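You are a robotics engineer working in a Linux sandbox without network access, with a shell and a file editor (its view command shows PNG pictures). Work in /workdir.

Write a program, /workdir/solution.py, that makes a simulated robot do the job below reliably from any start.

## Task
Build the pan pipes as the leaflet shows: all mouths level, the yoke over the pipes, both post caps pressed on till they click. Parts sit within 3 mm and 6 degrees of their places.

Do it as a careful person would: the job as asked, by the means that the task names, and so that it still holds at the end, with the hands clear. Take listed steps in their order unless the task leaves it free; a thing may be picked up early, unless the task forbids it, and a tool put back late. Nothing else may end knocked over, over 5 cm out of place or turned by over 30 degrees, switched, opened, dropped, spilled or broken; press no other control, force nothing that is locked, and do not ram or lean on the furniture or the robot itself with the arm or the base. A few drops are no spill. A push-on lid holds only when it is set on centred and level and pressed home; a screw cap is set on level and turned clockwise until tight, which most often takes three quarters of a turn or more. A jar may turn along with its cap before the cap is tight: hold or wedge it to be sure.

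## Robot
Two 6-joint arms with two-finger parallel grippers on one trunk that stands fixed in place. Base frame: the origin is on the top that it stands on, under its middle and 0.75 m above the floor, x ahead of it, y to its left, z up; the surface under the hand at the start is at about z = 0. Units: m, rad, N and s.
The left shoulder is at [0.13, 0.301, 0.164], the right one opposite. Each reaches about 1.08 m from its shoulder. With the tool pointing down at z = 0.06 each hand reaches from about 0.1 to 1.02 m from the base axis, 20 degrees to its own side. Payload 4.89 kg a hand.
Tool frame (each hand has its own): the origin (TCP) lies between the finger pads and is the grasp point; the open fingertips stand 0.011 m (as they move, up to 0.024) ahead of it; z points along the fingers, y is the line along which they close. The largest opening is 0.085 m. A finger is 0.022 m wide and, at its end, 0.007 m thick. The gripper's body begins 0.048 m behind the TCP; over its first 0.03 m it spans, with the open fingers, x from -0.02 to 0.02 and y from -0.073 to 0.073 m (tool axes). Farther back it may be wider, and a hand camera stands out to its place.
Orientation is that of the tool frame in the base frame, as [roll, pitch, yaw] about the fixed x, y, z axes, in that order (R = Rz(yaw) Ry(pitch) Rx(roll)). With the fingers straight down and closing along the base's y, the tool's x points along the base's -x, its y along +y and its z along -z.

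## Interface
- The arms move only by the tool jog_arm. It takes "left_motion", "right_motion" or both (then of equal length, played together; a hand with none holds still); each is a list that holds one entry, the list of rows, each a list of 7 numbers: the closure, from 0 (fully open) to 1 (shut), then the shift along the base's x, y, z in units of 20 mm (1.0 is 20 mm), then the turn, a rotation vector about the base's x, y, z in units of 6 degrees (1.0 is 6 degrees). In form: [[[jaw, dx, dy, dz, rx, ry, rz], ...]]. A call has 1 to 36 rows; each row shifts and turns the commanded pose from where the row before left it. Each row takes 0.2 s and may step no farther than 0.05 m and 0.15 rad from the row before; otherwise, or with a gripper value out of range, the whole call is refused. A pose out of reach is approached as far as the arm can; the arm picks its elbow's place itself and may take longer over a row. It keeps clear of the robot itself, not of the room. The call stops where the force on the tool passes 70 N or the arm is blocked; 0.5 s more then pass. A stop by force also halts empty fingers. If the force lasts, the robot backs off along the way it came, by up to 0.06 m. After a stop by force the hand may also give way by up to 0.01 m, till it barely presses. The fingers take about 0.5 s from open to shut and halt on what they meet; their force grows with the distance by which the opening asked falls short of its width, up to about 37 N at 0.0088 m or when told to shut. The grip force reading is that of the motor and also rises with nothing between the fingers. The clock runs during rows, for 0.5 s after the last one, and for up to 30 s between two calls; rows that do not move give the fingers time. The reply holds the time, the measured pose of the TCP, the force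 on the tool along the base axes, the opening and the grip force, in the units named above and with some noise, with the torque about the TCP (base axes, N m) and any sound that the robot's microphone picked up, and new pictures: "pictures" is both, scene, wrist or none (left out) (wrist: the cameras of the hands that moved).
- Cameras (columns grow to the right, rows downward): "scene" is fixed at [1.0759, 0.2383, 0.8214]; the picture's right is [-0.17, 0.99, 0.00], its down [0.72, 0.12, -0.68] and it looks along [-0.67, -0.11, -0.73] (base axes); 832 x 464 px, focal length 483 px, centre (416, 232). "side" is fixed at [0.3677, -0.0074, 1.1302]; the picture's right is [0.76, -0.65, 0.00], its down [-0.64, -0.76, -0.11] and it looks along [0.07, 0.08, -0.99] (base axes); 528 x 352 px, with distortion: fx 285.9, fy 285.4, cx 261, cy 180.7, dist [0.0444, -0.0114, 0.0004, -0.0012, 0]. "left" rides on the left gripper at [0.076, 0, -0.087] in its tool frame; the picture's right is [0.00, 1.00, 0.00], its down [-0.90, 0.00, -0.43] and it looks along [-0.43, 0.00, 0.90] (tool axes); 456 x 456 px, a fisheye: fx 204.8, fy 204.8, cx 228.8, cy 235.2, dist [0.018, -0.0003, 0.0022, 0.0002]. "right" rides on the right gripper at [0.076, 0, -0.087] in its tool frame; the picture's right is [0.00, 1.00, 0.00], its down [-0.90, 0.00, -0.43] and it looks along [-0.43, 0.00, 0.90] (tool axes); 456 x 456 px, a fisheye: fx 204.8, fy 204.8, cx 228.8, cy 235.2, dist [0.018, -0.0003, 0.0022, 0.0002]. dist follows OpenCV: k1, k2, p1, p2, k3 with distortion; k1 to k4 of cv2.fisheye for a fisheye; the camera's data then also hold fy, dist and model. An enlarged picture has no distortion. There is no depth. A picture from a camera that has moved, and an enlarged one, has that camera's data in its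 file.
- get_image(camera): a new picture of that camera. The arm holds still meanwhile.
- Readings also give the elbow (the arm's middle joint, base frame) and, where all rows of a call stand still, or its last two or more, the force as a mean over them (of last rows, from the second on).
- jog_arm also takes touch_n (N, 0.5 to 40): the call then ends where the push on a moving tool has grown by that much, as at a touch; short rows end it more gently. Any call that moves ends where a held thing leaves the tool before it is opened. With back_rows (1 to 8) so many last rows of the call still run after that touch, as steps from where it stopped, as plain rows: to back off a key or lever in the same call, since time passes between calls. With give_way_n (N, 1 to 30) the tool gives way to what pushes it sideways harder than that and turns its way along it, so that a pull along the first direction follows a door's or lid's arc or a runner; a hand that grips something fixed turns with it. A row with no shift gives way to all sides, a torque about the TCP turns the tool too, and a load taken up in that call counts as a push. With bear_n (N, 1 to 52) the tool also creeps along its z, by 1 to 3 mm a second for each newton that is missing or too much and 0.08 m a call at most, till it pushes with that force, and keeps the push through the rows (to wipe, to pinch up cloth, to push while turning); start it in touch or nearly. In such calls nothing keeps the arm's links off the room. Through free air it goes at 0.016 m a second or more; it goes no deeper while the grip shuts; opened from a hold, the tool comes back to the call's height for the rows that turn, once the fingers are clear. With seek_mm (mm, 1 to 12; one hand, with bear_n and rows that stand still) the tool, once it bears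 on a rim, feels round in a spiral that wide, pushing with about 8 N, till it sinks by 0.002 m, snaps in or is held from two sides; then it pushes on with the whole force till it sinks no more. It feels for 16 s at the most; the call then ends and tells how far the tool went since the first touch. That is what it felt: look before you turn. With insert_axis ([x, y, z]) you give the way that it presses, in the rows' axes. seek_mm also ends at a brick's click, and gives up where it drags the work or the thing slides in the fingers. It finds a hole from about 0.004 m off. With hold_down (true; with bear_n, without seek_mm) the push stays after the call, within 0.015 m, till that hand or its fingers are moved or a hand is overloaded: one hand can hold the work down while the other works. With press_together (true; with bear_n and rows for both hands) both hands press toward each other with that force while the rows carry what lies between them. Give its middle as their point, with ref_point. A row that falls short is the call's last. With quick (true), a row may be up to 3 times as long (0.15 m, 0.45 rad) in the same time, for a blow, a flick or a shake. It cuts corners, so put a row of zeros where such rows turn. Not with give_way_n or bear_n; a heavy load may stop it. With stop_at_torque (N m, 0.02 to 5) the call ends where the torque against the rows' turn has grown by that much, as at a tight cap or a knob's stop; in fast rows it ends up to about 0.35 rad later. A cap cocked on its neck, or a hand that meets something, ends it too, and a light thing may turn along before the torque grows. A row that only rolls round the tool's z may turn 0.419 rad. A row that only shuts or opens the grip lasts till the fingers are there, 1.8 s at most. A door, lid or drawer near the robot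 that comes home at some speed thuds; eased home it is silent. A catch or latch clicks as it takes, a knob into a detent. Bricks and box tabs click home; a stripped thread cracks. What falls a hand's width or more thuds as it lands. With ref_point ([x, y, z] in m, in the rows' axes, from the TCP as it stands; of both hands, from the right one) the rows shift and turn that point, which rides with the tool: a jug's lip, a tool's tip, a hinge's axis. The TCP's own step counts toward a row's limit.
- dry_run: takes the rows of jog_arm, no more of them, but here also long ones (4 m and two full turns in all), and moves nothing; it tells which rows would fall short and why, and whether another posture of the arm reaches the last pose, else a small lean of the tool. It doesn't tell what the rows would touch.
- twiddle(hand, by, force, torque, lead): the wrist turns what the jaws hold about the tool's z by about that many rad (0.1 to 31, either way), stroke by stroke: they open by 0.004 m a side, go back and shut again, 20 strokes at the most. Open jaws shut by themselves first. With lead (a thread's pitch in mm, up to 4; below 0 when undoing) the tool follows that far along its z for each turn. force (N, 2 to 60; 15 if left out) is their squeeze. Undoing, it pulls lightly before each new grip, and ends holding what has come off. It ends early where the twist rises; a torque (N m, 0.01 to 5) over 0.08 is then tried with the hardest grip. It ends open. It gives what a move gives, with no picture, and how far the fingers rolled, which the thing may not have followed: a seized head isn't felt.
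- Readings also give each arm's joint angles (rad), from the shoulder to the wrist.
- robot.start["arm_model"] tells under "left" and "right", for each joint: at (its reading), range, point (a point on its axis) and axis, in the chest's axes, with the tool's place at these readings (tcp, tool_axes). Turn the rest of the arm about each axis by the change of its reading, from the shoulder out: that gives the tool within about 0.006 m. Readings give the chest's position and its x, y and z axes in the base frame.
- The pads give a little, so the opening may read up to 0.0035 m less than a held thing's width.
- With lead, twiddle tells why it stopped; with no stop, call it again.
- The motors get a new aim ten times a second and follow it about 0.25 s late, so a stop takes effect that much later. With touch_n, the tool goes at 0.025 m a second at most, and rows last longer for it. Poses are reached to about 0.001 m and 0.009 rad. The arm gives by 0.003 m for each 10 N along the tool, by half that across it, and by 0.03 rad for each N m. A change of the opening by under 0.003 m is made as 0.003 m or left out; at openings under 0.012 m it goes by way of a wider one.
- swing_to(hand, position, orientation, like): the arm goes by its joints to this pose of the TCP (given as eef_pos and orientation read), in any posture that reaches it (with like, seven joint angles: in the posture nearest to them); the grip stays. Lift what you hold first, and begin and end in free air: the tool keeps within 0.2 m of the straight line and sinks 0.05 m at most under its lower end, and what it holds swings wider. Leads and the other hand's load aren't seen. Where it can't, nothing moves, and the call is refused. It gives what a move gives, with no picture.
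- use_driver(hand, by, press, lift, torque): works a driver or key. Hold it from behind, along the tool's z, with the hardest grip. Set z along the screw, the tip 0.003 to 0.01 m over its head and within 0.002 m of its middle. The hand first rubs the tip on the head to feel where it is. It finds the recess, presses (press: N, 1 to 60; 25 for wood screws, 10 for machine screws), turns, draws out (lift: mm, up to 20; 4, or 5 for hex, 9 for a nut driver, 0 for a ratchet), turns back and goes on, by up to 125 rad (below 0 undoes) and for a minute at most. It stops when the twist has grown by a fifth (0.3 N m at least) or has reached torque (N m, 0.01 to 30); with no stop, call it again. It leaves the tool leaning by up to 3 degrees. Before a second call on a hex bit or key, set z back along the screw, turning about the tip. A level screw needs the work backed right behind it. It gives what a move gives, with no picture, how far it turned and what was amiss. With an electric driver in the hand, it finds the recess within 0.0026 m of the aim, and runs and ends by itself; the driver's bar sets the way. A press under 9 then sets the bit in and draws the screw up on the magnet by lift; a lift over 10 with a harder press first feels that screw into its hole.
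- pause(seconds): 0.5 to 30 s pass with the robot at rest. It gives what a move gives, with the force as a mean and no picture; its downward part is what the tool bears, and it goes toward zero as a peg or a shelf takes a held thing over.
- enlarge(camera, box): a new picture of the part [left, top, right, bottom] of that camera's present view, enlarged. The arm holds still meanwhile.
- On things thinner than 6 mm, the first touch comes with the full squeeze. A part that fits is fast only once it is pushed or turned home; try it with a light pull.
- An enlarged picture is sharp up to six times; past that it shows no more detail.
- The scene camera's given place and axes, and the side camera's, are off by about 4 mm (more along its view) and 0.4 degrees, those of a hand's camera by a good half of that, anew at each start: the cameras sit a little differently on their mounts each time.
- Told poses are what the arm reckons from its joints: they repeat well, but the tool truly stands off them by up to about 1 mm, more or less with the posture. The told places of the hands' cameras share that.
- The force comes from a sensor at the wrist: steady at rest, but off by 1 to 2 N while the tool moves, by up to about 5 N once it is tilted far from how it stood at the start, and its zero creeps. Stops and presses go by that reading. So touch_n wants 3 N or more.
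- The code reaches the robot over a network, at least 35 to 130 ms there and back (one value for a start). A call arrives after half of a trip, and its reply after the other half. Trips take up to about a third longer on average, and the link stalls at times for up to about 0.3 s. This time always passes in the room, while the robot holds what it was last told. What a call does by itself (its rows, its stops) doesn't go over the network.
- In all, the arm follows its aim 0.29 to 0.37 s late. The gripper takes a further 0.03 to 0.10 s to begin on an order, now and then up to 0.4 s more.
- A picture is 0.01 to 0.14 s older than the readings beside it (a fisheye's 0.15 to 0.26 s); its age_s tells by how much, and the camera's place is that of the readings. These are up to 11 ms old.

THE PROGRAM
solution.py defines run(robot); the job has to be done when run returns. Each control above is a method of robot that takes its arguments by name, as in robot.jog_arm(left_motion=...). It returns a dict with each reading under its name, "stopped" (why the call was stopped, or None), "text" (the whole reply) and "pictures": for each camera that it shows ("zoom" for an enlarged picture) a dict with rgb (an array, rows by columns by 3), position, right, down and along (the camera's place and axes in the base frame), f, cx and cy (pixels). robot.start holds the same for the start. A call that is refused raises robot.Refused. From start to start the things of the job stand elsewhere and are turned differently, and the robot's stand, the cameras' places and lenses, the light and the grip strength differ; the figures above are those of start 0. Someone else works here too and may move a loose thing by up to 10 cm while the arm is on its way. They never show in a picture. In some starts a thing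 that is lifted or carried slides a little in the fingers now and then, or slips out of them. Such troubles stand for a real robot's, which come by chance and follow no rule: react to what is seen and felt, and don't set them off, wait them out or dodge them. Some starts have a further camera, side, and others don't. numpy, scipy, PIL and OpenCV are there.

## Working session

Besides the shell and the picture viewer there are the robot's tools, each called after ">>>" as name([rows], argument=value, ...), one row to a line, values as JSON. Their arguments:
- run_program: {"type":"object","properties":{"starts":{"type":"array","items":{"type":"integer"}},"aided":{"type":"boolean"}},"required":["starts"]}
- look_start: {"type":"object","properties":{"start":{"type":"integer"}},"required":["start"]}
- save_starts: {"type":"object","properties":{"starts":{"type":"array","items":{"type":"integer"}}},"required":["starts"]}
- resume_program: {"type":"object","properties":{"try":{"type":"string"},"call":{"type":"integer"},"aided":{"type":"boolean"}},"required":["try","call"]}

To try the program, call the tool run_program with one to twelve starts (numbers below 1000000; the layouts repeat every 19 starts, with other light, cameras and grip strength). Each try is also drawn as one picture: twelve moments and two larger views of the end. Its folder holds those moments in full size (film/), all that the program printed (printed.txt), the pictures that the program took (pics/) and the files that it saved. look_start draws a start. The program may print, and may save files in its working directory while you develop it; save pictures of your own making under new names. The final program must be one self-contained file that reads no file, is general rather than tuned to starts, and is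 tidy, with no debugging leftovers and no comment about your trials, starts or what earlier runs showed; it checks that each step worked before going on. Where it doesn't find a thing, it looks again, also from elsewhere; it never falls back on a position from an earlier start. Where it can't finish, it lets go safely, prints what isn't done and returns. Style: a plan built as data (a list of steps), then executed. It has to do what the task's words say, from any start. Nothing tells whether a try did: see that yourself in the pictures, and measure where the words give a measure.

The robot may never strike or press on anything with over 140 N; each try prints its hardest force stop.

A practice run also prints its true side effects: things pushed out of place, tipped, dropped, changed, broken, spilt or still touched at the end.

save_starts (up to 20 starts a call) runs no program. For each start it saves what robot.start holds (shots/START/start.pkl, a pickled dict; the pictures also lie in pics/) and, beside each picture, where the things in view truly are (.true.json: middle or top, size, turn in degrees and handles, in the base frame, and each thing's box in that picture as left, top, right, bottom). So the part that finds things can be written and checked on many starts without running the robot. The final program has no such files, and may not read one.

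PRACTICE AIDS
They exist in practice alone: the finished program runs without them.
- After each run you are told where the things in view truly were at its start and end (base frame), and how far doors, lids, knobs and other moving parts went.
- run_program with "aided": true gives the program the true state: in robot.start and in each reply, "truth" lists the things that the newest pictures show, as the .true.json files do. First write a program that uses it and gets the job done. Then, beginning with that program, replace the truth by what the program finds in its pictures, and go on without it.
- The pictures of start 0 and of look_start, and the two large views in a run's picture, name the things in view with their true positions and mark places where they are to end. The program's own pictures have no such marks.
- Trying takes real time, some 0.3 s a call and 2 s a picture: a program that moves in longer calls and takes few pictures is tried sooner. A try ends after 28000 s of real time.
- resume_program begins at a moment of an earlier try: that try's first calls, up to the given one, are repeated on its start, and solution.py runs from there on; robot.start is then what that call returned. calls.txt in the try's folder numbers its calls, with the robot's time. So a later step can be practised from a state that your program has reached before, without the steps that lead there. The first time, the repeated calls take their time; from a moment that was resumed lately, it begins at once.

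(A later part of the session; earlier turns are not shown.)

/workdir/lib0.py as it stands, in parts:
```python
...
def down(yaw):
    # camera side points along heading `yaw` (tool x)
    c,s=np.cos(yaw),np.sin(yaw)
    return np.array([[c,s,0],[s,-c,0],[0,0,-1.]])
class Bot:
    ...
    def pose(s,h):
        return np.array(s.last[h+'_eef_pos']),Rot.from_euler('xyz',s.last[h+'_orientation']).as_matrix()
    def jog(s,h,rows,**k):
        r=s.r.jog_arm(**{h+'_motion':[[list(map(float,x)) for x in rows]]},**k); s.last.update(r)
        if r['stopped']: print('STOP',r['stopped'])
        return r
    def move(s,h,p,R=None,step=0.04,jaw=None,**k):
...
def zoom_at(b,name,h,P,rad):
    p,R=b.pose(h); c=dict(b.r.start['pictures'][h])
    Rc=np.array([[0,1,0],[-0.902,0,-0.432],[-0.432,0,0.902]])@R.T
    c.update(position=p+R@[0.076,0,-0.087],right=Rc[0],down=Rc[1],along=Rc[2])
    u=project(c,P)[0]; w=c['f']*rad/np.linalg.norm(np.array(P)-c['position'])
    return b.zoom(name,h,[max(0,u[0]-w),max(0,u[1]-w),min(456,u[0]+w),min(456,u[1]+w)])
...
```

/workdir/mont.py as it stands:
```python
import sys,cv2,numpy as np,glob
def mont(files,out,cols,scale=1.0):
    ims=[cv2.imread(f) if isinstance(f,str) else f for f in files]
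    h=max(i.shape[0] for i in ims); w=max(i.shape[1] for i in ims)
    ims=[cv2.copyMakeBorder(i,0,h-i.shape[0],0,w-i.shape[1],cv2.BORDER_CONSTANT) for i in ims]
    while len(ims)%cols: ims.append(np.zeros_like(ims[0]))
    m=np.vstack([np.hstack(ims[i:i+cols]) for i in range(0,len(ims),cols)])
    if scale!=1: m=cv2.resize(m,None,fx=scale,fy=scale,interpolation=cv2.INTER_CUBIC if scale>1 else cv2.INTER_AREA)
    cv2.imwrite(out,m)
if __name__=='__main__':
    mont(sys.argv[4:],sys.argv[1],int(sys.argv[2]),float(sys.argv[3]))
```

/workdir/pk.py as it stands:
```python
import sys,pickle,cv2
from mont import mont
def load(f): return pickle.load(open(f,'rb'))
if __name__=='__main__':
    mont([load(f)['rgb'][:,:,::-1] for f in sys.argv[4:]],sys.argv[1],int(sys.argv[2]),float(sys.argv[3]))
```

>>> run_program(starts=[18])

```text
start 18: the program ran to its end; ended at 87 s after 79 calls; force stops 0; side effects: pan pipe0 is still touched; picture: runs/004_start18/film.png
truly, at the start (base frame, m): do pipe middle [0.405, 0.32, 0.096], turned -90.0 degrees; re pipe middle [0.305, -0.1, 0.087], turned -90.0 degrees; mi pipe middle [0.305, 0.39, 0.079], turned -90.0 degrees; fa pipe middle [0.405, -0.17, 0.075], turned -90.0 degrees; sol pipe middle [0.305, 0.32, 0.069], turned -90.0 degrees; la pipe middle [0.305, -0.24, 0.063], turned -90.0 degrees; si pipe middle [0.305, 0.46, 0.057], turned -90.0 degrees; high do pipe middle [0.405, -0.1, 0.055], turned -90.0 degrees; high re pipe middle [0.405, 0.39, 0.051], turned -90.0 degrees; pipe yoke middle [0.215, 0.11, 0.025], turned -90.0 degrees; post cap middle [0.182, 0.415, 0.017], turned 78.0 degrees; post cap middle [0.238, -0.032, 0.017], turned -41.0 degrees; battery charger plug middle [0.745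, -0.05, 0.075], turned -90.0 degrees; bar lamp arm middle [0.475, 0.896, 0.322], turned to -0.0 degrees (shut 0.0, open 50.0); battery charger middle [0.578, 0.02, 0.014], turned -90.0 degrees; bar lamp middle [0.475, 0.795, 0.142], turned 0.0 degrees
truly, at the end (base frame, m): do pipe middle [0.404, 0.32, 0.165], turned -90.0 degrees; re pipe middle [0.305, -0.1, 0.087], turned -90.0 degrees; mi pipe middle [0.305, 0.39, 0.079], turned -90.0 degrees; fa pipe middle [0.405, -0.17, 0.075], turned -90.0 degrees; sol pipe middle [0.305, 0.32, 0.069], turned -90.0 degrees; la pipe middle [0.305, -0.24, 0.063], turned -90.0 degrees; si pipe middle [0.305, 0.46, 0.057], turned -90.0 degrees; high do pipe middle [0.405, -0.1, 0.055], turned -90.0 degrees; high re pipe middle [0.405, 0.39, 0.051], turned -90.0 degrees; pipe yoke middle [0.215, 0.11, 0.025], turned -90.0 degrees; post cap middle [0.182, 0.415, 0.017], turned 78.0 degrees; post cap middle [0.238, -0.032, 0.017], turned -41.0 degrees; electric pencil sharpener start key middle [0.555, 0.262, 0.112], slid to -0.0 (shut 0.0, open 0.003); desk stapler lever middle [0.609, -0.63, 0.096], turned to -0.0 degrees (shut 0.0, open 20.0); electric pencil sharpener middle [0.59, 0.25, 0.055], turned -90.0 degrees; electric pencil sharpener shavings drawer middle [0.579, 0.25, 0.019], slid to 0.0 (shut 0.0, open 0.07)
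truly, parts that move: bar lamp arm turns from 0 (shut) to 50 (open) degrees: -0 at the start, -0 to -0 on the way, -0 at the end; label printer battery cover turns from 0 (shut) to 115 (open) degrees: 0 at the start, 0 to 0 on the way, 0 at the end; electric pencil sharpener start key slides from 0 (shut) to 3 (open) mm: -0 at the start, -0 to -0 on the way, -0 at the end; electric pencil sharpener shavings drawer slides from 0 (shut) to 70 (open) mm: 0 at the start, 0 to 0 on the way, 0 at the end; label printer letter i key slides from 0 (shut) to 3 (open) mm: -0 at the start, -0 to -0 on the way, -0 at the end; label printer letter u key slides from 0 (shut) to 3 (open) mm: -0 at the start, -0 to -0 on the way, -0 at the end; desk stapler lever turns from 0 (shut) to 20 (open) degrees: -0 at the start, -0 to -0 on the way, -0 at the end
[ 4.  -1.6 -0.2] [0.4, 0.3, 0.1] 0.0851 58.1
ax1 -1 [359.9 200.9 299.7] [ 4.  -1.6 -0.2] [0.4, 0.0, -0.3] 0.0851 59.4
ax1 -1 [359.9 200.9 299.7] [ 4.  -1.6 -0.2] [0.3, -0.2, 0.0] 0.0851 60.7
ax2 1 [359.8 200.9 299.7] [ 4.  -1.6 -0.2] [0.2, -0.2, 0.0] 0.0851 62.0
ax2 1 [359.9 200.9 299.7] [ 4.  -1.6 -0.2] [0.1, -0.3, 0.0] 0.0851 63.2
ax2 1 [359.8 200.7 300.7] [ 4.  -1.6 -0.2] [0.7, 0.2, -0.4] 0.0851 64.5
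ax2 -1 [359.8 200.7 300.7] [ 4.  -1.6 -0.2] [0.4, 0.2, -0.3] 0.0851 65.8
ax2 -1 [359.8 200.5 299.7] [ 4.  -1.6 -0.2] [0.2, 0.1, -0.3] 0.0851 67.1
ax2 -1 [359.8 200.5 299.7] [ 4.  -1.6 -0.2] [0.4, 0.1, -0.2] 0.0851 68.3
zero [359.9 200.5 299.7] [ 4.  -1.6 -0.2] [0.0, -0.1, -0.3] 0.0851 69.6
zero [359.8 200.5 299.7] [ 4.  -1.6 -0.2] [0.1, -0.1, 0.0] 0.0851 70.9
zero [359.9 200.5 299.7] [ 4.  -1.6 -0.2] [0.3, 0.1, 0.1] 0.0851 72.2
pre [405.1 319.8 222.9] [-5.   0.4 -2.2] [-0.2, -0.5, 0.0] 0.0384 75.2
at [405.3 319.7 170.7] [ 5.   6.6 -2.2] [-0.2, -0.3, -0.1] 0.0384 79.6
shut [405.4 319.7 170.9] [ 5.   6.6 -2.2] [0.2, -0.1, 0.9] 0.0157 81.0
30.5
up [404.8 319.8 240.3] [ 5.   6.6 -2.2] [0.4, 0.0, -0.6] 0.0157 84.7
h0 left (456, 456, 3) {'position': array([0.4048, 0.2437, 0.3271]), 'right': array([-1.0e+00,  9.0e-04,  7.2e-03]), 'down': array([0.0039, 0.9005, 0.4348]), 'along': array([-0.0061,  0.4348, -0.9004]), 'f': 204.8, 'cx': 228.8, 'cy': 235.2, 'fy': 204.8, 'dist': array([ 0.018 , -0.0003,  0.0022,  0.0002]), 'model': 'fisheye', 'age_s': 0.234}
h1 zoom (456, 456, 3) {'position': array([0.4048, 0.2437, 0.3271]), 'right': array([-1.0e+00,  9.0e-04,  7.2e-03]), 'down': array([0.0039, 0.9005, 0.4348]), 'along': array([-0.0061,  0.4348, -0.9004]), 'f': 1701.1, 'cx': 238.8, 'cy': 493.6, 'age_s': 0.227}
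h2 zoom (456, 456, 3) {'position': array([0.4048, 0.2437, 0.3271]), 'right': array([-1.0e+00,  9.0e-04,  7.2e-03]), 'down': array([0.0039, 0.9005, 0.4348]), 'along': array([-0.0061,  0.4348, -0.9004]), 'f': 772.4, 'cx': 231.4, 'cy': -6.9, 'age_s': 0.23}
s0 zoom (464, 832, 3) {'position': array([ 0.3367, -0.6884,  0.6771]), 'right': array([ 0.9773, -0.2119,  0.    ]), 'down': array([-0.1268, -0.5848, -0.8012]), 'along': array([ 0.1698,  0.783 , -0.5983]), 'f': 6495.9, 'cx': 1251.2, 'cy': 916.4, 'age_s': 0.051}
s1 zoom (464, 832, 3) {'position': array([ 0.3367, -0.6884,  0.6771]), 'right': array([ 0.9773, -0.2119,  0.    ]), 'down': array([-0.1268, -0.5848, -0.8012]), 'along': array([ 0.1698,  0.783 , -0.5983]), 'f': 3248.0, 'cx': 868.4, 'cy': 991.8, 'age_s': 0.031}
```

```bash
cd /workdir; grep -v zoom runs/004_start18/printed.txt | head -32 | cut -c1-110; R=runs/004_start18; python3 pk.py v/a.png 4 1 $R/h?.pkl $R/k{0,3,4,5,7}.pkl; python3 pk.py v/b.png 2 0.7 $R/s?.pkl
```

```text
0.02 180  row 2 (row 2: the arm would meet the robot's body; short by 0.156 m and 
0.02 270  row 2 (row 2: the arm would meet the robot's body; short by 0.156 m and 
0.02 90  row 2 (row 2: the arm would meet the robot's body; short by 0.156 m and 
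0.08 180  row 2 (row 2: the arm would meet the robot's body; short by 0.097 m and 
0.08 270  row 2 (row 2: the arm would meet the robot's body; short by 0.097 m and 
0.08 90  row 2 (row 2: the arm would meet the robot's body; short by 0.097 m and 
0.13 180  row 2 (row 2: the arm would meet the robot's body; short by 0.103 m and 
0.13 270  row 2 (row 2: the arm would meet the robot's body; short by 0.103 m and 
0.13 90  row 2 (row 2: the arm would meet the robot's body; short by 0.103 m and 
0.2 180  row 2 (row 2: the arm would meet the robot's body; short by 0.104 m and 
0.2 270  row 2 (row 2: the arm would meet the robot's body; short by 0.104 m and 
0.2 90  row 2 (row 2: the arm would meet the robot's body; short by 0.104 m and 
arr [359.7 200.7 300. ] [ 7.  -3.6 -0.2] [0.2, 0.1, -0.4] 0.0851 41.1
p [359.7 200.7 299.9] [ 4.  -1.6 -0.2] [0.4, 0.1, -0.5] 0.0851 42.2
p [359.8 200.7 299.9] [ 4.  -1.6 -0.2] [0.3, 0.2, -0.1] 0.0851 43.2
p [359.8 200.7 299.9] [ 4.  -1.6 -0.2] [0.3, 0.1, -0.4] 0.0851 44.3
p [359.8 200.7 299.9] [ 4.  -1.6 -0.2] [0.4, -0.1, -0.3] 0.0851 45.4
ax0 1 [360.7 200.4 300. ] [ 4.  -1.6 -0.2] [0.3, 0.1, 0.2] 0.0851 46.6
ax0 1 [360.6 200.4 300.1] [ 4.  -1.6 -0.2] [0.3, 0.3, 0.1] 0.0851 47.9
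ax0 1 [360.6 200.4 300.1] [ 4.  -1.6 -0.2] [0.3, 0.3, 0.1] 0.0851 49.2
ax0 -1 [360.6 200.4 300.1] [ 4.  -1.6 -0.2] [0.4, 0.0, 0.1] 0.0851 50.5
ax0 -1 [360.6 200.4 300.1] [ 4.  -1.6 -0.2] [0.3, 0.3, -0.2] 0.0851 51.7
ax0 -1 [359.8 200.9 299.7] [ 4.  -1.6 -0.2] [0.5, -0.1, 0.1] 0.0851 53.0
ax1 1 [359.9 200.9 299.7] [ 4.  -1.6 -0.2] [0.3, -0.1, -0.1] 0.0851 54.3
ax1 1 [359.8 200.9 299.7] [ 4.  -1.6 -0.2] [0.3, -0.1, -0.1] 0.0851 55.6
ax1 1 [359.8 200.9 299.7] [ 4.  -1.6 -0.2] [0.4, 0.2, 0.0] 0.0851 56.9
ax1 -1 [359.9 200.9 299.7] [ 4.  -1.6 -0.2] [0.4, 0.3, 0.1] 0.0851 58.1
ax1 -1 [359.9 200.9 299.7] [ 4.  -1.6 -0.2] [0.4, 0.0, -0.3] 0.0851 59.4
ax1 -1 [359.9 200.9 299.7] [ 4.  -1.6 -0.2] [0.3, -0.2, 0.0] 0.0851 60.7
ax2 1 [359.8 200.9 299.7] [ 4.  -1.6 -0.2] [0.2, -0.2, 0.0] 0.0851 62.0
ax2 1 [359.9 200.9 299.7] [ 4.  -1.6 -0.2] [0.1, -0.3, 0.0] 0.0851 63.2
ax2 1 [359.8 200.7 300.7] [ 4.  -1.6 -0.2] [0.7, 0.2, -0.4] 0.0851 64.5
```

View /workdir/v/a.png

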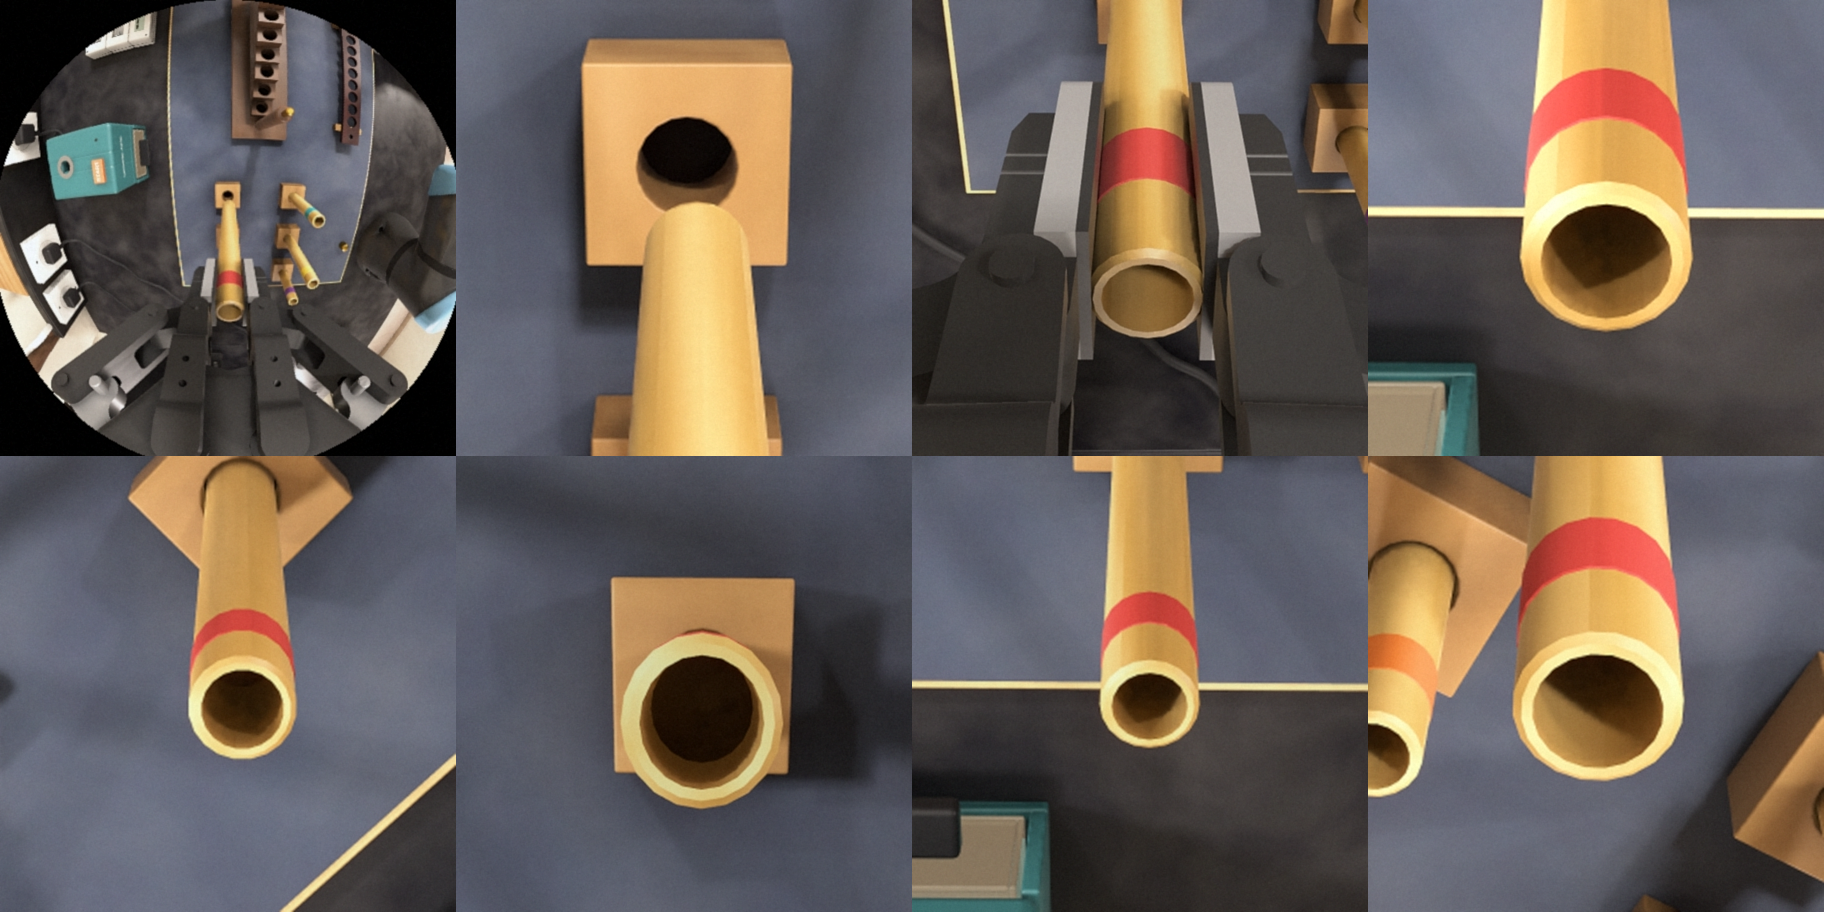

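View /workdir/v/b.png

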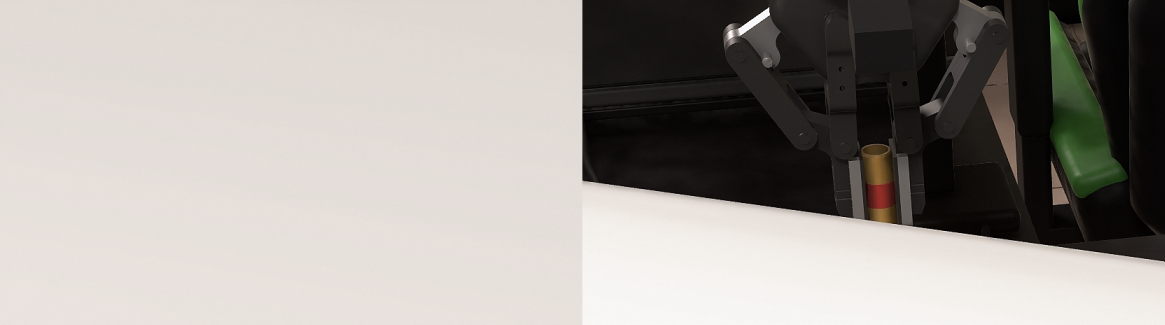

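```bash
cd /workdir
cat >> lib0.py <<'E'
class Kin:
    def __init__(s,m,chest=(0,0,0.164)):
        k=[0,1,3,4,5,6]; s.q0=np.array(m['at'])[k]; s.p=np.array(m['point'])[k]+chest; s.a=np.array(m['axis'])[k]; s.a/=np.linalg.norm(s.a,axis=1)[:,None]
        s.t=np.array(m['tcp'])+chest; s.R=Rot.from_matrix(np.array(m['tool_axes']).T).as_matrix()
    def fk(s,q):
        R=np.eye(3); t=np.zeros(3); P=[];A=[]
        for i in range(6):
            P.append(R@s.p[i]+t); A.append(R@s.a[i]); Q=Rot.from_rotvec(s.a[i]*(q[i]-s.q0[i])).as_matrix()
            t=t+R@(s.p[i]-Q@s.p[i]); R=R@Q
        return R@s.t+t,R@s.R,np.array(P),np.array(A)
    def ik(s,p,R,q):
        q=np.array(q,float)
        for _ in range(30):
            t,Q,P,A=s.fk(q); e=np.r_[p-t,Rot.from_matrix(R@Q.T).as_rotvec()]
            J=np.r_[np.cross(A,t-P).T,A.T]; q+=np.linalg.solve(J,e)
        return q
E
cat > solution.py <<'E'
exec(open('/workdir/lib0.py').read())
def run(robot):
    b=Bot(robot); y0=0.11; h='left'; K=Kin(robot.start['arm_model'][h])
    cmd=list(b.pose(h))
    def go(p,R,step=0.04,settle=2,**k):
        d=np.array(p)-cmd[0]; w=Rot.from_matrix(R@cmd[1].T).as_rotvec()
        n=int(max(1,np.ceil(np.linalg.norm(d)/step),np.ceil(np.linalg.norm(w)/0.14)))
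        r=b.jog(h,[[b.jaw[h],*(d/n/0.02),*(w/n/np.radians(6))]]*n+[[b.jaw[h],0,0,0,0,0,0]]*settle,**k)
        cmd[:]=[np.array(p,float),R]
        return r
    def show(t):
        p,R=b.pose(h); q=np.array(b.last['left_joint angles'])[[0,1,3,4,5,6]]
        print(t,np.round(p*1000,1),'e',np.round((p-cmd[0])*1000,1),np.round(Rot.from_matrix(R@cmd[1].T).as_rotvec()*1000),'dq',np.round((K.ik(p,R,q)-K.ik(*cmd,q))*1000,1))
    b.move('right',[0.4,-0.45,0.35])
    R=down(1.5*np.pi); P=np.array([0.36,0.2,0.3])
    go(P,R); show('arr')
    for s in [1]*10+[-1]*10:
        go(cmd[0]+[s*0.0003,0,0],R); show(f'x{s}')
    for s in [1]*6+[-1]*6:
        go(cmd[0]+[0,s*0.0004,0],R); show(f'y{s}')
    for s in [1]*6+[-1]*6:
        go(cmd[0],Rot.from_rotvec([s*0.003,0,0]).as_matrix()@cmd[1]); show(f'rx{s}')
    for k in range(4):
        go(P+[0,0,0.02],R,settle=0); go(P,R); show('down')
    for k in range(3):
        go(P+[0.02,0,0],R,settle=0); go(P,R); show('fromx')
    for k in range(3):
        go(P+[0,0.02,0],R,settle=0); go(P,R,step=0.003); show('fromy slow')
    for k in range(6):
        go(cmd[0]-[0,0,0.005],R,step=0.003); show('desc')
E
```

```text
(no output)
```

>>> run_program(starts=[18])

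```text
start 18: the program ran to its end; ended at 97 s after 72 calls; force stops 0; side effects: none; picture: runs/005_start18/film.png
truly, at the start (base frame, m): do pipe middle [0.405, 0.32, 0.096], turned -90.0 degrees; re pipe middle [0.305, -0.1, 0.087], turned -90.0 degrees; mi pipe middle [0.305, 0.39, 0.079], turned -90.0 degrees; fa pipe middle [0.405, -0.17, 0.075], turned -90.0 degrees; sol pipe middle [0.305, 0.32, 0.069], turned -90.0 degrees; la pipe middle [0.305, -0.24, 0.063], turned -90.0 degrees; si pipe middle [0.305, 0.46, 0.057], turned -90.0 degrees; high do pipe middle [0.405, -0.1, 0.055], turned -90.0 degrees; high re pipe middle [0.405, 0.39, 0.051], turned -90.0 degrees; pipe yoke middle [0.215, 0.11, 0.025], turned -90.0 degrees; post cap middle [0.182, 0.415, 0.017], turned 78.0 degrees; post cap middle [0.238, -0.032, 0.017], turned -41.0 degrees; battery charger plug middle [0.745, -0.05, 0.075], turned -90.0 degrees; bar lamp arm middle [0.475, 0.896, 0.322], turned to -0.0 degrees (shut 0.0, open 50.0); battery charger middle [0.578, 0.02, 0.014], turned -90.0 degrees; bar lamp middle [0.475, 0.795, 0.142], turned 0.0 degrees
truly, at the end (base frame, m): do pipe middle [0.405, 0.32, 0.096], turned -90.0 degrees; re pipe middle [0.305, -0.1, 0.087], turned -90.0 degrees; mi pipe middle [0.305, 0.39, 0.079], turned -90.0 degrees; fa pipe middle [0.405, -0.17, 0.075], turned -90.0 degrees; sol pipe middle [0.305, 0.32, 0.069], turned -90.0 degrees; la pipe middle [0.305, -0.24, 0.063], turned -90.0 degrees; si pipe middle [0.305, 0.46, 0.057], turned -90.0 degrees; high do pipe middle [0.405, -0.1, 0.055], turned -90.0 degrees; high re pipe middle [0.405, 0.39, 0.051], turned -90.0 degrees; pipe yoke middle [0.215,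 0.11, 0.025], turned -90.0 degrees; post cap middle [0.182, 0.415, 0.017], turned 78.0 degrees; post cap middle [0.238, -0.032, 0.017], turned -41.0 degrees; pan pipe frame middle [0.36, 0.11, 0.09], turned -90.0 degrees; electric pencil sharpener start key middle [0.555, 0.262, 0.112], slid to -0.0 (shut 0.0, open 0.003); pan pipe work board middle [0.325, 0.11, 0.016], turned -90.0 degrees; electric pencil sharpener middle [0.59, 0.25, 0.055], turned -90.0 degrees
truly, parts that move: bar lamp arm turns from 0 (shut) to 50 (open) degrees: -0 at the start, -0 to -0 on the way, -0 at the end; label printer battery cover turns from 0 (shut) to 115 (open) degrees: 0 at the start, 0 to 0 on the way, 0 at the end; electric pencil sharpener start key slides from 0 (shut) to 3 (open) mm: -0 at the start, -0 to -0 on the way, -0 at the end
 dq [-2.9  0.5 -1.3 -3.4 -3.8 -4.2]
rx1 [360. 200. 300.] e [0. 0. 0.] [ 3.  2. -2.] dq [ 1.7  2.  -1.8 -2.2  2.5 -0.5]
rx1 [360. 200. 300.] e [0. 0. 0.] [ 0.  2. -2.] dq [-0.3  0.8 -0.9 -1.6 -0.4 -2.5]
rx1 [360. 200. 300.] e [0. 0. 0.] [-3.  2. -2.] dq [-2.3 -0.4  0.  -1.  -3.3 -4.5]
rx1 [360.  199.9 300. ] e [ 0.  -0.1  0. ] [ 1.  0. -1.] dq [ 0.9  0.8 -0.6 -0.5  0.9 -0.3]
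rx1 [360.  199.9 300. ] e [ 0.  -0.1  0. ] [-2.  0. -1.] dq [-1.1 -0.4  0.3  0.1 -2.  -2.3]
rx-1 [359.9 199.9 300. ] e [-0.1 -0.1  0. ] [ 1.  0. -1.] dq [ 0.9  0.5 -0.5 -0.6  0.9 -0.2]
rx-1 [359.9 199.9 300. ] e [-0.1 -0.1  0. ] [ 4.  0. -1.] dq [ 2.9  1.7 -1.4 -1.2  3.7  1.8]
rx-1 [360. 200. 300.] e [0. 0. 0.] [ 0.  2. -2.] dq [-0.3  0.8 -0.9 -1.6 -0.4 -2.5]
rx-1 [360. 200. 300.] e [0. 0. 0.] [ 3.  2. -2.] dq [ 1.7  2.  -1.8 -2.2  2.5 -0.5]
rx-1 [360. 200. 300.] e [0. 0. 0.] [ 6.  2. -2.] dq [ 3.7  3.2 -2.8 -2.8  5.4  1.6]
rx-1 [360.  200.1 300. ] e [0.  0.1 0. ] [ 0.  4. -1.] dq [-0.9  1.7 -2.  -3.7 -0.9 -2.1]
down [359.8 200.  299.9] e [-0.2  0.  -0.1] [ 0.  4. -1.] dq [-0.5  1.4 -1.5 -3.6 -0.9 -1.7]
down [359.9 200.3 300.3] e [-0.1  0.3  0.3] [ 0.  4. -1.] dq [-1.4  1.1 -2.4 -4.7 -0.9 -2.6]
down [360.1 199.9 300.2] e [ 0.1 -0.1  0.2] [ 0.  4. -1.] dq [-0.4  2.2 -2.8 -4.  -0.9 -1.7]
down [360.2 199.7 300.1] e [ 0.2 -0.3  0.1] [ 0.  4. -1.] dq [ 0.   2.8 -2.9 -3.6 -0.9 -1.2]
fromx [360.4 200.1 300.2] e [0.4 0.1 0.2] [ 0.  4. -1.] dq [-1.2  2.6 -3.  -3.9 -0.9 -2.4]
fromx [360.5 200.4 300.2] e [0.5 0.4 0.2] [ 0.  4. -1.] dq [-2.1  2.3 -2.9 -4.  -0.9 -3.3]
fromx [360.5 200.2 299.8] e [ 0.5  0.2 -0.2] [ 0.  4. -1.] dq [-1.6  2.7 -2.1 -2.9 -0.9 -2.8]
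fromy slow [360.2 199.9 300.1] e [ 0.2 -0.1  0.1] [ 0.  4. -1.] dq [-0.5  2.5 -2.7 -3.7 -0.9 -1.7]
fromy slow [360.6 198.9 299.8] e [ 0.6 -1.1 -0.2] [ 0.  4. -1.] dq [ 1.9  5.  -3.5 -2.  -0.9  0.7]
fromy slow [360.6 199.1 300.2] e [ 0.6 -0.9  0.2] [ 0.  4. -1.] dq [ 1.4  4.6 -4.3 -3.2 -0.9  0.2]
desc [360.5 199.1 294.9] e [ 0.5 -0.9 -0.1] [ 0.  4. -1.] dq [ 1.5  4.5 -3.5 -2.5 -0.9  0.3]
desc [360.2 199.4 290.7] e [ 0.2 -0.6  0.7] [ 0.  4. -1.] dq [ 0.9  3.1 -4.7 -5.  -0.9 -0.3]
desc [360.3 199.2 285.5] e [ 0.3 -0.8  0.5] [ 0.  4. -1.] dq [ 1.3  3.7 -4.5 -4.3 -0.9  0.1]
desc [360.5 199.3 280.3] e [ 0.5 -0.7  0.3] [ 0.  4. -1.] dq [ 0.9  4.  -4.2 -3.7 -0.9 -0.3]
desc [360.4 199.1 275.3] e [ 0.4 -0.9  0.3] [ 0.  4. -1.] dq [ 1.5  4.1 -4.3 -3.6 -0.9  0.3]
desc [360.3 199.1 270.2] e [ 0.3 -0.9  0.2] [ 0.  4. -1.] dq [ 1.6  3.9 -3.9 -3.4 -0.9  0.4]
```

```bash
cd /workdir; head -32 $(ls -d runs/* | tail -1)/printed.txt | tr -s ' '
```

```text
arr [359.6 200. 300.3] e [-0.4 0. 0.3] [ 0. 4. -1.] dq [-0.4 0.9 -2.2 -4.8 -0.9 -1.6]
x1 [360.9 199.9 300.3] e [ 0.6 -0.1 0.3] [ 0. 4. -1.] dq [-0.8 3.3 -3.7 -3.9 -0.9 -2. ]
x1 [360.8 199.9 300.3] e [ 0.2 -0.1 0.3] [ 0. 4. -1.] dq [-0.5 2.4 -3.2 -4.2 -0.9 -1.7]
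x1 [360.9 199.9 300.3] e [-0. -0.1 0.3] [ 0. 4. -1.] dq [-0.4 2. -2.9 -4.4 -0.9 -1.6]
x1 [361.9 199.7 300.3] e [ 0.7 -0.3 0.3] [ 0. 4. -1.] dq [-0.3 3.9 -4.1 -3.7 -0.9 -1.5]
x1 [361.8 199.7 300.3] e [ 0.3 -0.3 0.3] [ 0. 4. -1.] dq [-0. 3. -3.5 -4. -0.9 -1.2]
x1 [361.8 199.7 300.3] e [-0. -0.3 0.3] [ 0. 4. -1.] dq [ 0.2 2.3 -3.1 -4.3 -0.9 -1. ]
x1 [361.8 199.7 300.3] e [-0.3 -0.3 0.3] [ 0. 4. -1.] dq [ 0.4 1.6 -2.7 -4.5 -0.9 -0.8]
x1 [362.7 199.5 300.2] e [ 0.3 -0.5 0.2] [ 0. 4. -1.] dq [ 0.5 3.3 -3.5 -3.7 -0.9 -0.7]
x1 [362.7 199.5 300.2] e [-0. -0.5 0.2] [ 0. 4. -1.] dq [ 0.7 2.6 -3.1 -3.9 -0.9 -0.5]
x1 [362.7 199.5 300.2] e [-0.3 -0.5 0.2] [ 0. 4. -1.] dq [ 1. 2. -2.7 -4.1 -0.9 -0.2]
x-1 [362.7 199.5 300.3] e [-0. -0.5 0.3] [ 0. 4. -1.] dq [ 0.7 2.6 -3.3 -4.2 -0.9 -0.5]
x-1 [362.7 199.5 300.3] e [ 0.3 -0.5 0.3] [ 0. 4. -1.] dq [ 0.5 3.3 -3.8 -3.9 -0.9 -0.7]
x-1 [362.7 199.5 300.2] e [ 0.6 -0.5 0.2] [ 0. 4. -1.] dq [ 0.3 4. -3.9 -3.4 -0.9 -0.9]
x-1 [361.6 199.6 300.4] e [-0.2 -0.4 0.4] [ 0. 4. -1.] dq [ 0.6 2. -3.2 -4.6 -0.9 -0.6]
x-1 [361.6 199.6 300.4] e [ 0.1 -0.4 0.4] [ 0. 4. -1.] dq [ 0.4 2.7 -3.6 -4.4 -0.9 -0.8]
x-1 [361.6 199.6 300.4] e [ 0.4 -0.4 0.4] [ 0. 4. -1.] dq [ 0.2 3.3 -4. -4.2 -0.9 -1. ]
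x-1 [360.8 200. 300.4] e [-0.1 0. 0.4] [ 0. 4. -1.] dq [-0.6 1.6 -2.9 -4.8 -0.9 -1.8]
x-1 [360.8 200. 300.4] e [0.2 0. 0.4] [ 0. 4. -1.] dq [-0.8 2.3 -3.3 -4.5 -0.9 -2. ]
x-1 [360.8 200. 300.4] e [0.5 0. 0.4] [ 0. 4. -1.] dq [-1. 2.9 -3.8 -4.3 -0.9 -2.2]
x-1 [360.8 200. 300.4] e [0.8 0. 0.4] [ 0. 4. -1.] dq [-1.2 3.6 -4.2 -4.1 -0.9 -2.5]
y1 [359.7 199.9 300.3] e [-0.3 -0.5 0.3] [ 0. 4. -1.] dq [ 1. 2. -2.9 -4.4 -0.9 -0.2]
y1 [360.1 200.9 300.2] e [0.1 0.1 0.2] [ 0. 4. -1.] dq [-1. 1.9 -2.6 -4.2 -0.9 -2.2]
y1 [360.1 200.9 300.2] e [ 0.1 -0.3 0.2] [ 0. 4. -1.] dq [ 0.1 2.6 -3. -3.9 -0.9 -1.1]
y1 [360.3 201.9 300.2] e [0.3 0.3 0.2] [ 0. 4. -1.] dq [-1.7 2. -2.7 -4.1 -0.9 -2.9]
y1 [360.3 201.9 300.2] e [ 0.3 -0.1 0.2] [ 0. 4. -1.] dq [-0.6 2.7 -3.1 -3.9 -0.9 -1.8]
y1 [360.3 201.9 300.2] e [ 0.3 -0.5 0.2] [ 0. 4. -1.] dq [ 0.5 3.3 -3.5 -3.6 -0.9 -0.7]
y-1 [360.3 201.9 300.3] e [ 0.3 -0.1 0.3] [ 0. 4. -1.] dq [-0.6 2.7 -3.3 -4.1 -0.9 -1.8]
y-1 [360.3 201.9 300.2] e [0.3 0.3 0.2] [ 0. 4. -1.] dq [-1.7 2. -2.7 -4.1 -0.9 -2.9]
y-1 [360.1 201.1 300.2] e [ 0.1 -0.1 0.2] [ 0. 4. -1.] dq [-0.4 2.2 -2.8 -4. -0.9 -1.6]
y-1 [360.1 201.1 300.2] e [0.1 0.3 0.2] [ 0. 4. -1.] dq [-1.6 1.6 -2.4 -4.3 -0.9 -2.8]
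y-1 [360.1 201.1 300.2] e [0.1 0.7 0.2] [ 0. 4. -1.] dq [-2.7 0.9 -2. -4.5 -0.9 -3.9]
```

```bash
cd /workdir; python3 - <<'E'
s=open('solution.py').read()
i=s.index("    go(P,R); show('arr')")
s=s[:i]+'''    go(P,R); show('arr')
    rng=np.random.default_rng(0); U=np.radians(6)
    def rows(rs):
        b.jog(h,[[0,*(np.array(r[:3])/0.02),*(np.array(r[3:])/U)] for r in rs])
        for r in rs: cmd[:]=[cmd[0]+r[:3],Rot.from_rotvec(r[3:]).as_matrix()@cmd[1]]
    Z=[0]*6
    for a in (0.01,0.02,0.04,0.08):
        for k in range(4):
            go(P+rng.normal(0,0.01,3),Rot.from_rotvec(rng.normal(0,0.02,3)).as_matrix()@R,settle=0); go(P,R,settle=0)
            rows([[0,0,0,0,0,a],[0,0,0,0,0,-a],Z,Z]); show(f'wig{a}')
    for k in range(5):
        d=rng.normal(0,0.0004,3); rows([[*d,0,0,0.03],[0,0,0,0,0,-0.03],Z,Z]); show('small')
    for k in range(5):
        rows([[0,0,-0.003,0,0,0.025],[0,0,-0.003,0,0,-0.025]]); show('desc tw')
    for k in range(4):
        d=rng.normal(0,0.0004,3); rows([[*(d+[0,0,0.003]),0,0,0],[0,0,-0.003,0,0,0],Z,Z]); show('hop')
'''
s=s.replace(",'dq',np.round((K.ik(p,R,q)-K.ik(*cmd,q))*1000,1)","").replace("np.round(p*1000,1),'e',","")
open('solution.py','w').write(s)
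E
```

```text
(no output)
```

>>> run_program(starts=[18])

```text
start 18: the program ran to its end; ended at 77 s after 64 calls; force stops 0; side effects: none; picture: runs/006_start18/film.png
truly, at the start (base frame, m): do pipe middle [0.405, 0.32, 0.096], turned -90.0 degrees; re pipe middle [0.305, -0.1, 0.087], turned -90.0 degrees; mi pipe middle [0.305, 0.39, 0.079], turned -90.0 degrees; fa pipe middle [0.405, -0.17, 0.075], turned -90.0 degrees; sol pipe middle [0.305, 0.32, 0.069], turned -90.0 degrees; la pipe middle [0.305, -0.24, 0.063], turned -90.0 degrees; si pipe middle [0.305, 0.46, 0.057], turned -90.0 degrees; high do pipe middle [0.405, -0.1, 0.055], turned -90.0 degrees; high re pipe middle [0.405, 0.39, 0.051], turned -90.0 degrees; pipe yoke middle [0.215, 0.11, 0.025], turned -90.0 degrees; post cap middle [0.182, 0.415, 0.017], turned 78.0 degrees; post cap middle [0.238, -0.032, 0.017], turned -41.0 degrees; battery charger plug middle [0.745, -0.05, 0.075], turned -90.0 degrees; bar lamp arm middle [0.475, 0.896, 0.322], turned to -0.0 degrees (shut 0.0, open 50.0); battery charger middle [0.578, 0.02, 0.014], turned -90.0 degrees; bar lamp middle [0.475, 0.795, 0.142], turned 0.0 degrees
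truly, at the end (base frame, m): do pipe middle [0.405, 0.32, 0.096], turned -90.0 degrees; re pipe middle [0.305, -0.1, 0.087], turned -90.0 degrees; mi pipe middle [0.305, 0.39, 0.079], turned -90.0 degrees; fa pipe middle [0.405, -0.17, 0.075], turned -90.0 degrees; sol pipe middle [0.305, 0.32, 0.069], turned -90.0 degrees; la pipe middle [0.305, -0.24, 0.063], turned -90.0 degrees; si pipe middle [0.305, 0.46, 0.057], turned -90.0 degrees; high do pipe middle [0.405, -0.1, 0.055], turned -90.0 degrees; high re pipe middle [0.405, 0.39, 0.051], turned -90.0 degrees; pipe yoke middle [0.215, 0.11, 0.025], turned -90.0 degrees; post cap middle [0.182, 0.415, 0.017], turned 78.0 degrees; post cap middle [0.238, -0.032, 0.017], turned -41.0 degrees; pan pipe frame middle [0.36, 0.11, 0.09], turned -90.0 degrees; electric pencil sharpener start key middle [0.555, 0.262, 0.112], slid to -0.0 (shut 0.0, open 0.003); pan pipe work board middle [0.325, 0.11, 0.016], turned -90.0 degrees; electric pencil sharpener middle [0.59, 0.25, 0.055], turned -90.0 degrees
truly, parts that move: bar lamp arm turns from 0 (shut) to 50 (open) degrees: -0 at the start, -0 to -0 on the way, -0 at the end; label printer battery cover turns from 0 (shut) to 115 (open) degrees: 0 at the start, 0 to 0 on the way, 0 at the end; electric pencil sharpener start key slides from 0 (shut) to 3 (open) mm: -0 at the start, -0 to -0 on the way, -0 at the end
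arr [-0.7 -0.2  0.3] [-2. -2.  2.]
wig0.01 [0.2 0.  0. ] [-3. -1. -1.]
wig0.01 [ 0.3 -0.1  0.7] [-3. -0. -3.]
wig0.01 [ 0.2 -0.1  0. ] [-3.  1. -3.]
wig0.01 [0.  0.5 0. ] [ 4.  1. -3.]
wig0.02 [0.2 0.2 0. ] [ 2.  3. -0.]
wig0.02 [ 0.2 -0.4 -0.1] [-0. -2. -3.]
wig0.02 [ 0.2 -0.3  0.6] [-4.  1. -0.]
wig0.02 [0.  0.6 0.2] [-4.  3. -0.]
wig0.04 [0.3 0.2 0.3] [4. 0. 2.]
wig0.04 [-0.2  0.1  0.1] [ 3. -1.  2.]
wig0.04 [-0.2  0.1  0.3] [-2. -4. -0.]
wig0.04 [ 0.5 -0.2  0.1] [-2. -2. -2.]
wig0.08 [0.  0.  0.1] [-2.  1. -2.]
wig0.08 [ 0.   0.1 -0.1] [-2.  0. -0.]
wig0.08 [0.3 0.  0.2] [-2.  1.  2.]
wig0.08 [0.2 0.1 0. ] [-2. -0.  2.]
small [0.1 0.3 0.4] [-2. -1. -2.]
small [ 0.6  0.1 -0.1] [-2.  1. -3.]
small [-0.1  0.8  0.4] [-2.  1.  6.]
small [ 0.1 -0.1 -0.1] [-2.  0.  2.]
small [-0.1 -0.1  0.2] [-2.  0. -0.]
desc tw [-0.2 -0.  -0.2] [-2. -0. -2.]
desc tw [-0.2  0.1 -0.1] [-2. -0. -0.]
desc tw [-0.1 -0.1  0.5] [-2.  2. -2.]
desc tw [-0.  -0.1  0.2] [-2.  2.  2.]
desc tw [ 0.2 -0.1  0.3] [-2.  2.  2.]
hop [ 0.1 -0.1  0.2] [-2.  2.  2.]
hop [ 0.4 -0.1  0.2] [-2.  2.  2.]
hop [ 0.4 -0.2  0.8] [-2.  2.  2.]
hop [-0.2  0.4  0.5] [-2.  2.  2.]
```

```bash
cd /workdir
cat >> lib0.py <<'E'
class Arm:
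    def __init__(s,b,h): s.b=b; s.h=h; s.cmd=list(b.pose(h))
    def go(s,p,R=None,step=0.04,settle=2,jaw=None,**k):
        b,h,cmd=s.b,s.h,s.cmd
        if R is None: R=cmd[1]
        if jaw is not None: b.jaw[h]=jaw
        d=np.array(p)-cmd[0]; w=Rot.from_matrix(R@cmd[1].T).as_rotvec()
        n=int(max(1,np.ceil(np.linalg.norm(d)/step),np.ceil(np.linalg.norm(w)/0.14)))
        r=b.jog(h,[[b.jaw[h],*(d/n/0.02),*(w/n/np.radians(6))]]*n+[[b.jaw[h],0,0,0,0,0,0]]*settle,**k)
        cmd[:]=b.pose(h) if r['stopped'] else [np.array(p,float),R]
        return r
    def tip(s,t): p,R=s.b.pose(s.h); return p+R@t
    def aim(s,t,P,tol=0.0003):
        for i in range(6):
            e=P-s.tip(t)
            if np.linalg.norm(e[:2])<tol and abs(e[2])<0.001: break
            s.go(s.cmd[0]+e*(1 if np.linalg.norm(e)>0.001 else 0.7))
        return i
    def show(s,t,tip=np.zeros(3)):
        b,h=s.b,s.h; p,R=b.pose(h); print(t,np.round(s.tip(tip)*1000,1),np.round(R[:2,2]*1000),b.last[h+'_contact_force'],b.last[h+'_wrist_torque'],b.last[h+'_grip_width'])
E
cat > solution.py <<'E'
exec(open('/workdir/lib0.py').read())
def run(robot):
    b=Bot(robot); y0=0.11; h='left'; A=Arm(b,h)
    b.move('right',[0.4,-0.55,0.35])
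    R=down(1.5*np.pi); P=np.array([0.405,0.32,0.183])
    A.go(P+[0,0,0.04],R,jaw=0.55); A.go(P-[0,0,0.012],step=0.01); A.aim(np.zeros(3),P-[0,0,0.012]); A.go(A.cmd[0],jaw=1); A.show('grip')
    p,Q=b.pose(h); t=Q.T@(np.array([0.405,0.32,0.009])-p); print(t)
    A.go(A.cmd[0]+[0,0,0.2],step=0.02); S=np.array([0.36,y0+0.082,0.0])
    A.go([*S[:2],A.cmd[0][2]]); A.go([*S[:2],0.05+t[2]],step=0.02)
    for i,(dx,dy) in enumerate([(0,0),(1,0),(2,0),(3,0),(-1,0),(-2,0),(-3,0),(0,1),(0,2),(0,3),(0,-1),(0,-2),(0,0)]):
        n=A.aim(t,S+[dx/1000,dy/1000,0.044]); A.show(f'{dx},{dy} n{n}',t)
        if i in(0,3,12): zoom_at(b,f'h{i}',h,A.tip(t),0.03)
        r=A.go(A.cmd[0]-[0,0,0.032],step=0.004,settle=0,touch_n=5); A.show('   end',t)
        if i==12: break
        A.go(A.cmd[0]+[0,0,0.046-A.tip(t)[2]],step=0.01)
    print(r['text'])
    A.go(A.cmd[0],jaw=0.55); A.go(A.cmd[0]+[0,0,0.06],step=0.02); zoom_at(b,'e',h,S+[0,0,0.2],0.03)
E
```

```text
(no output)
```

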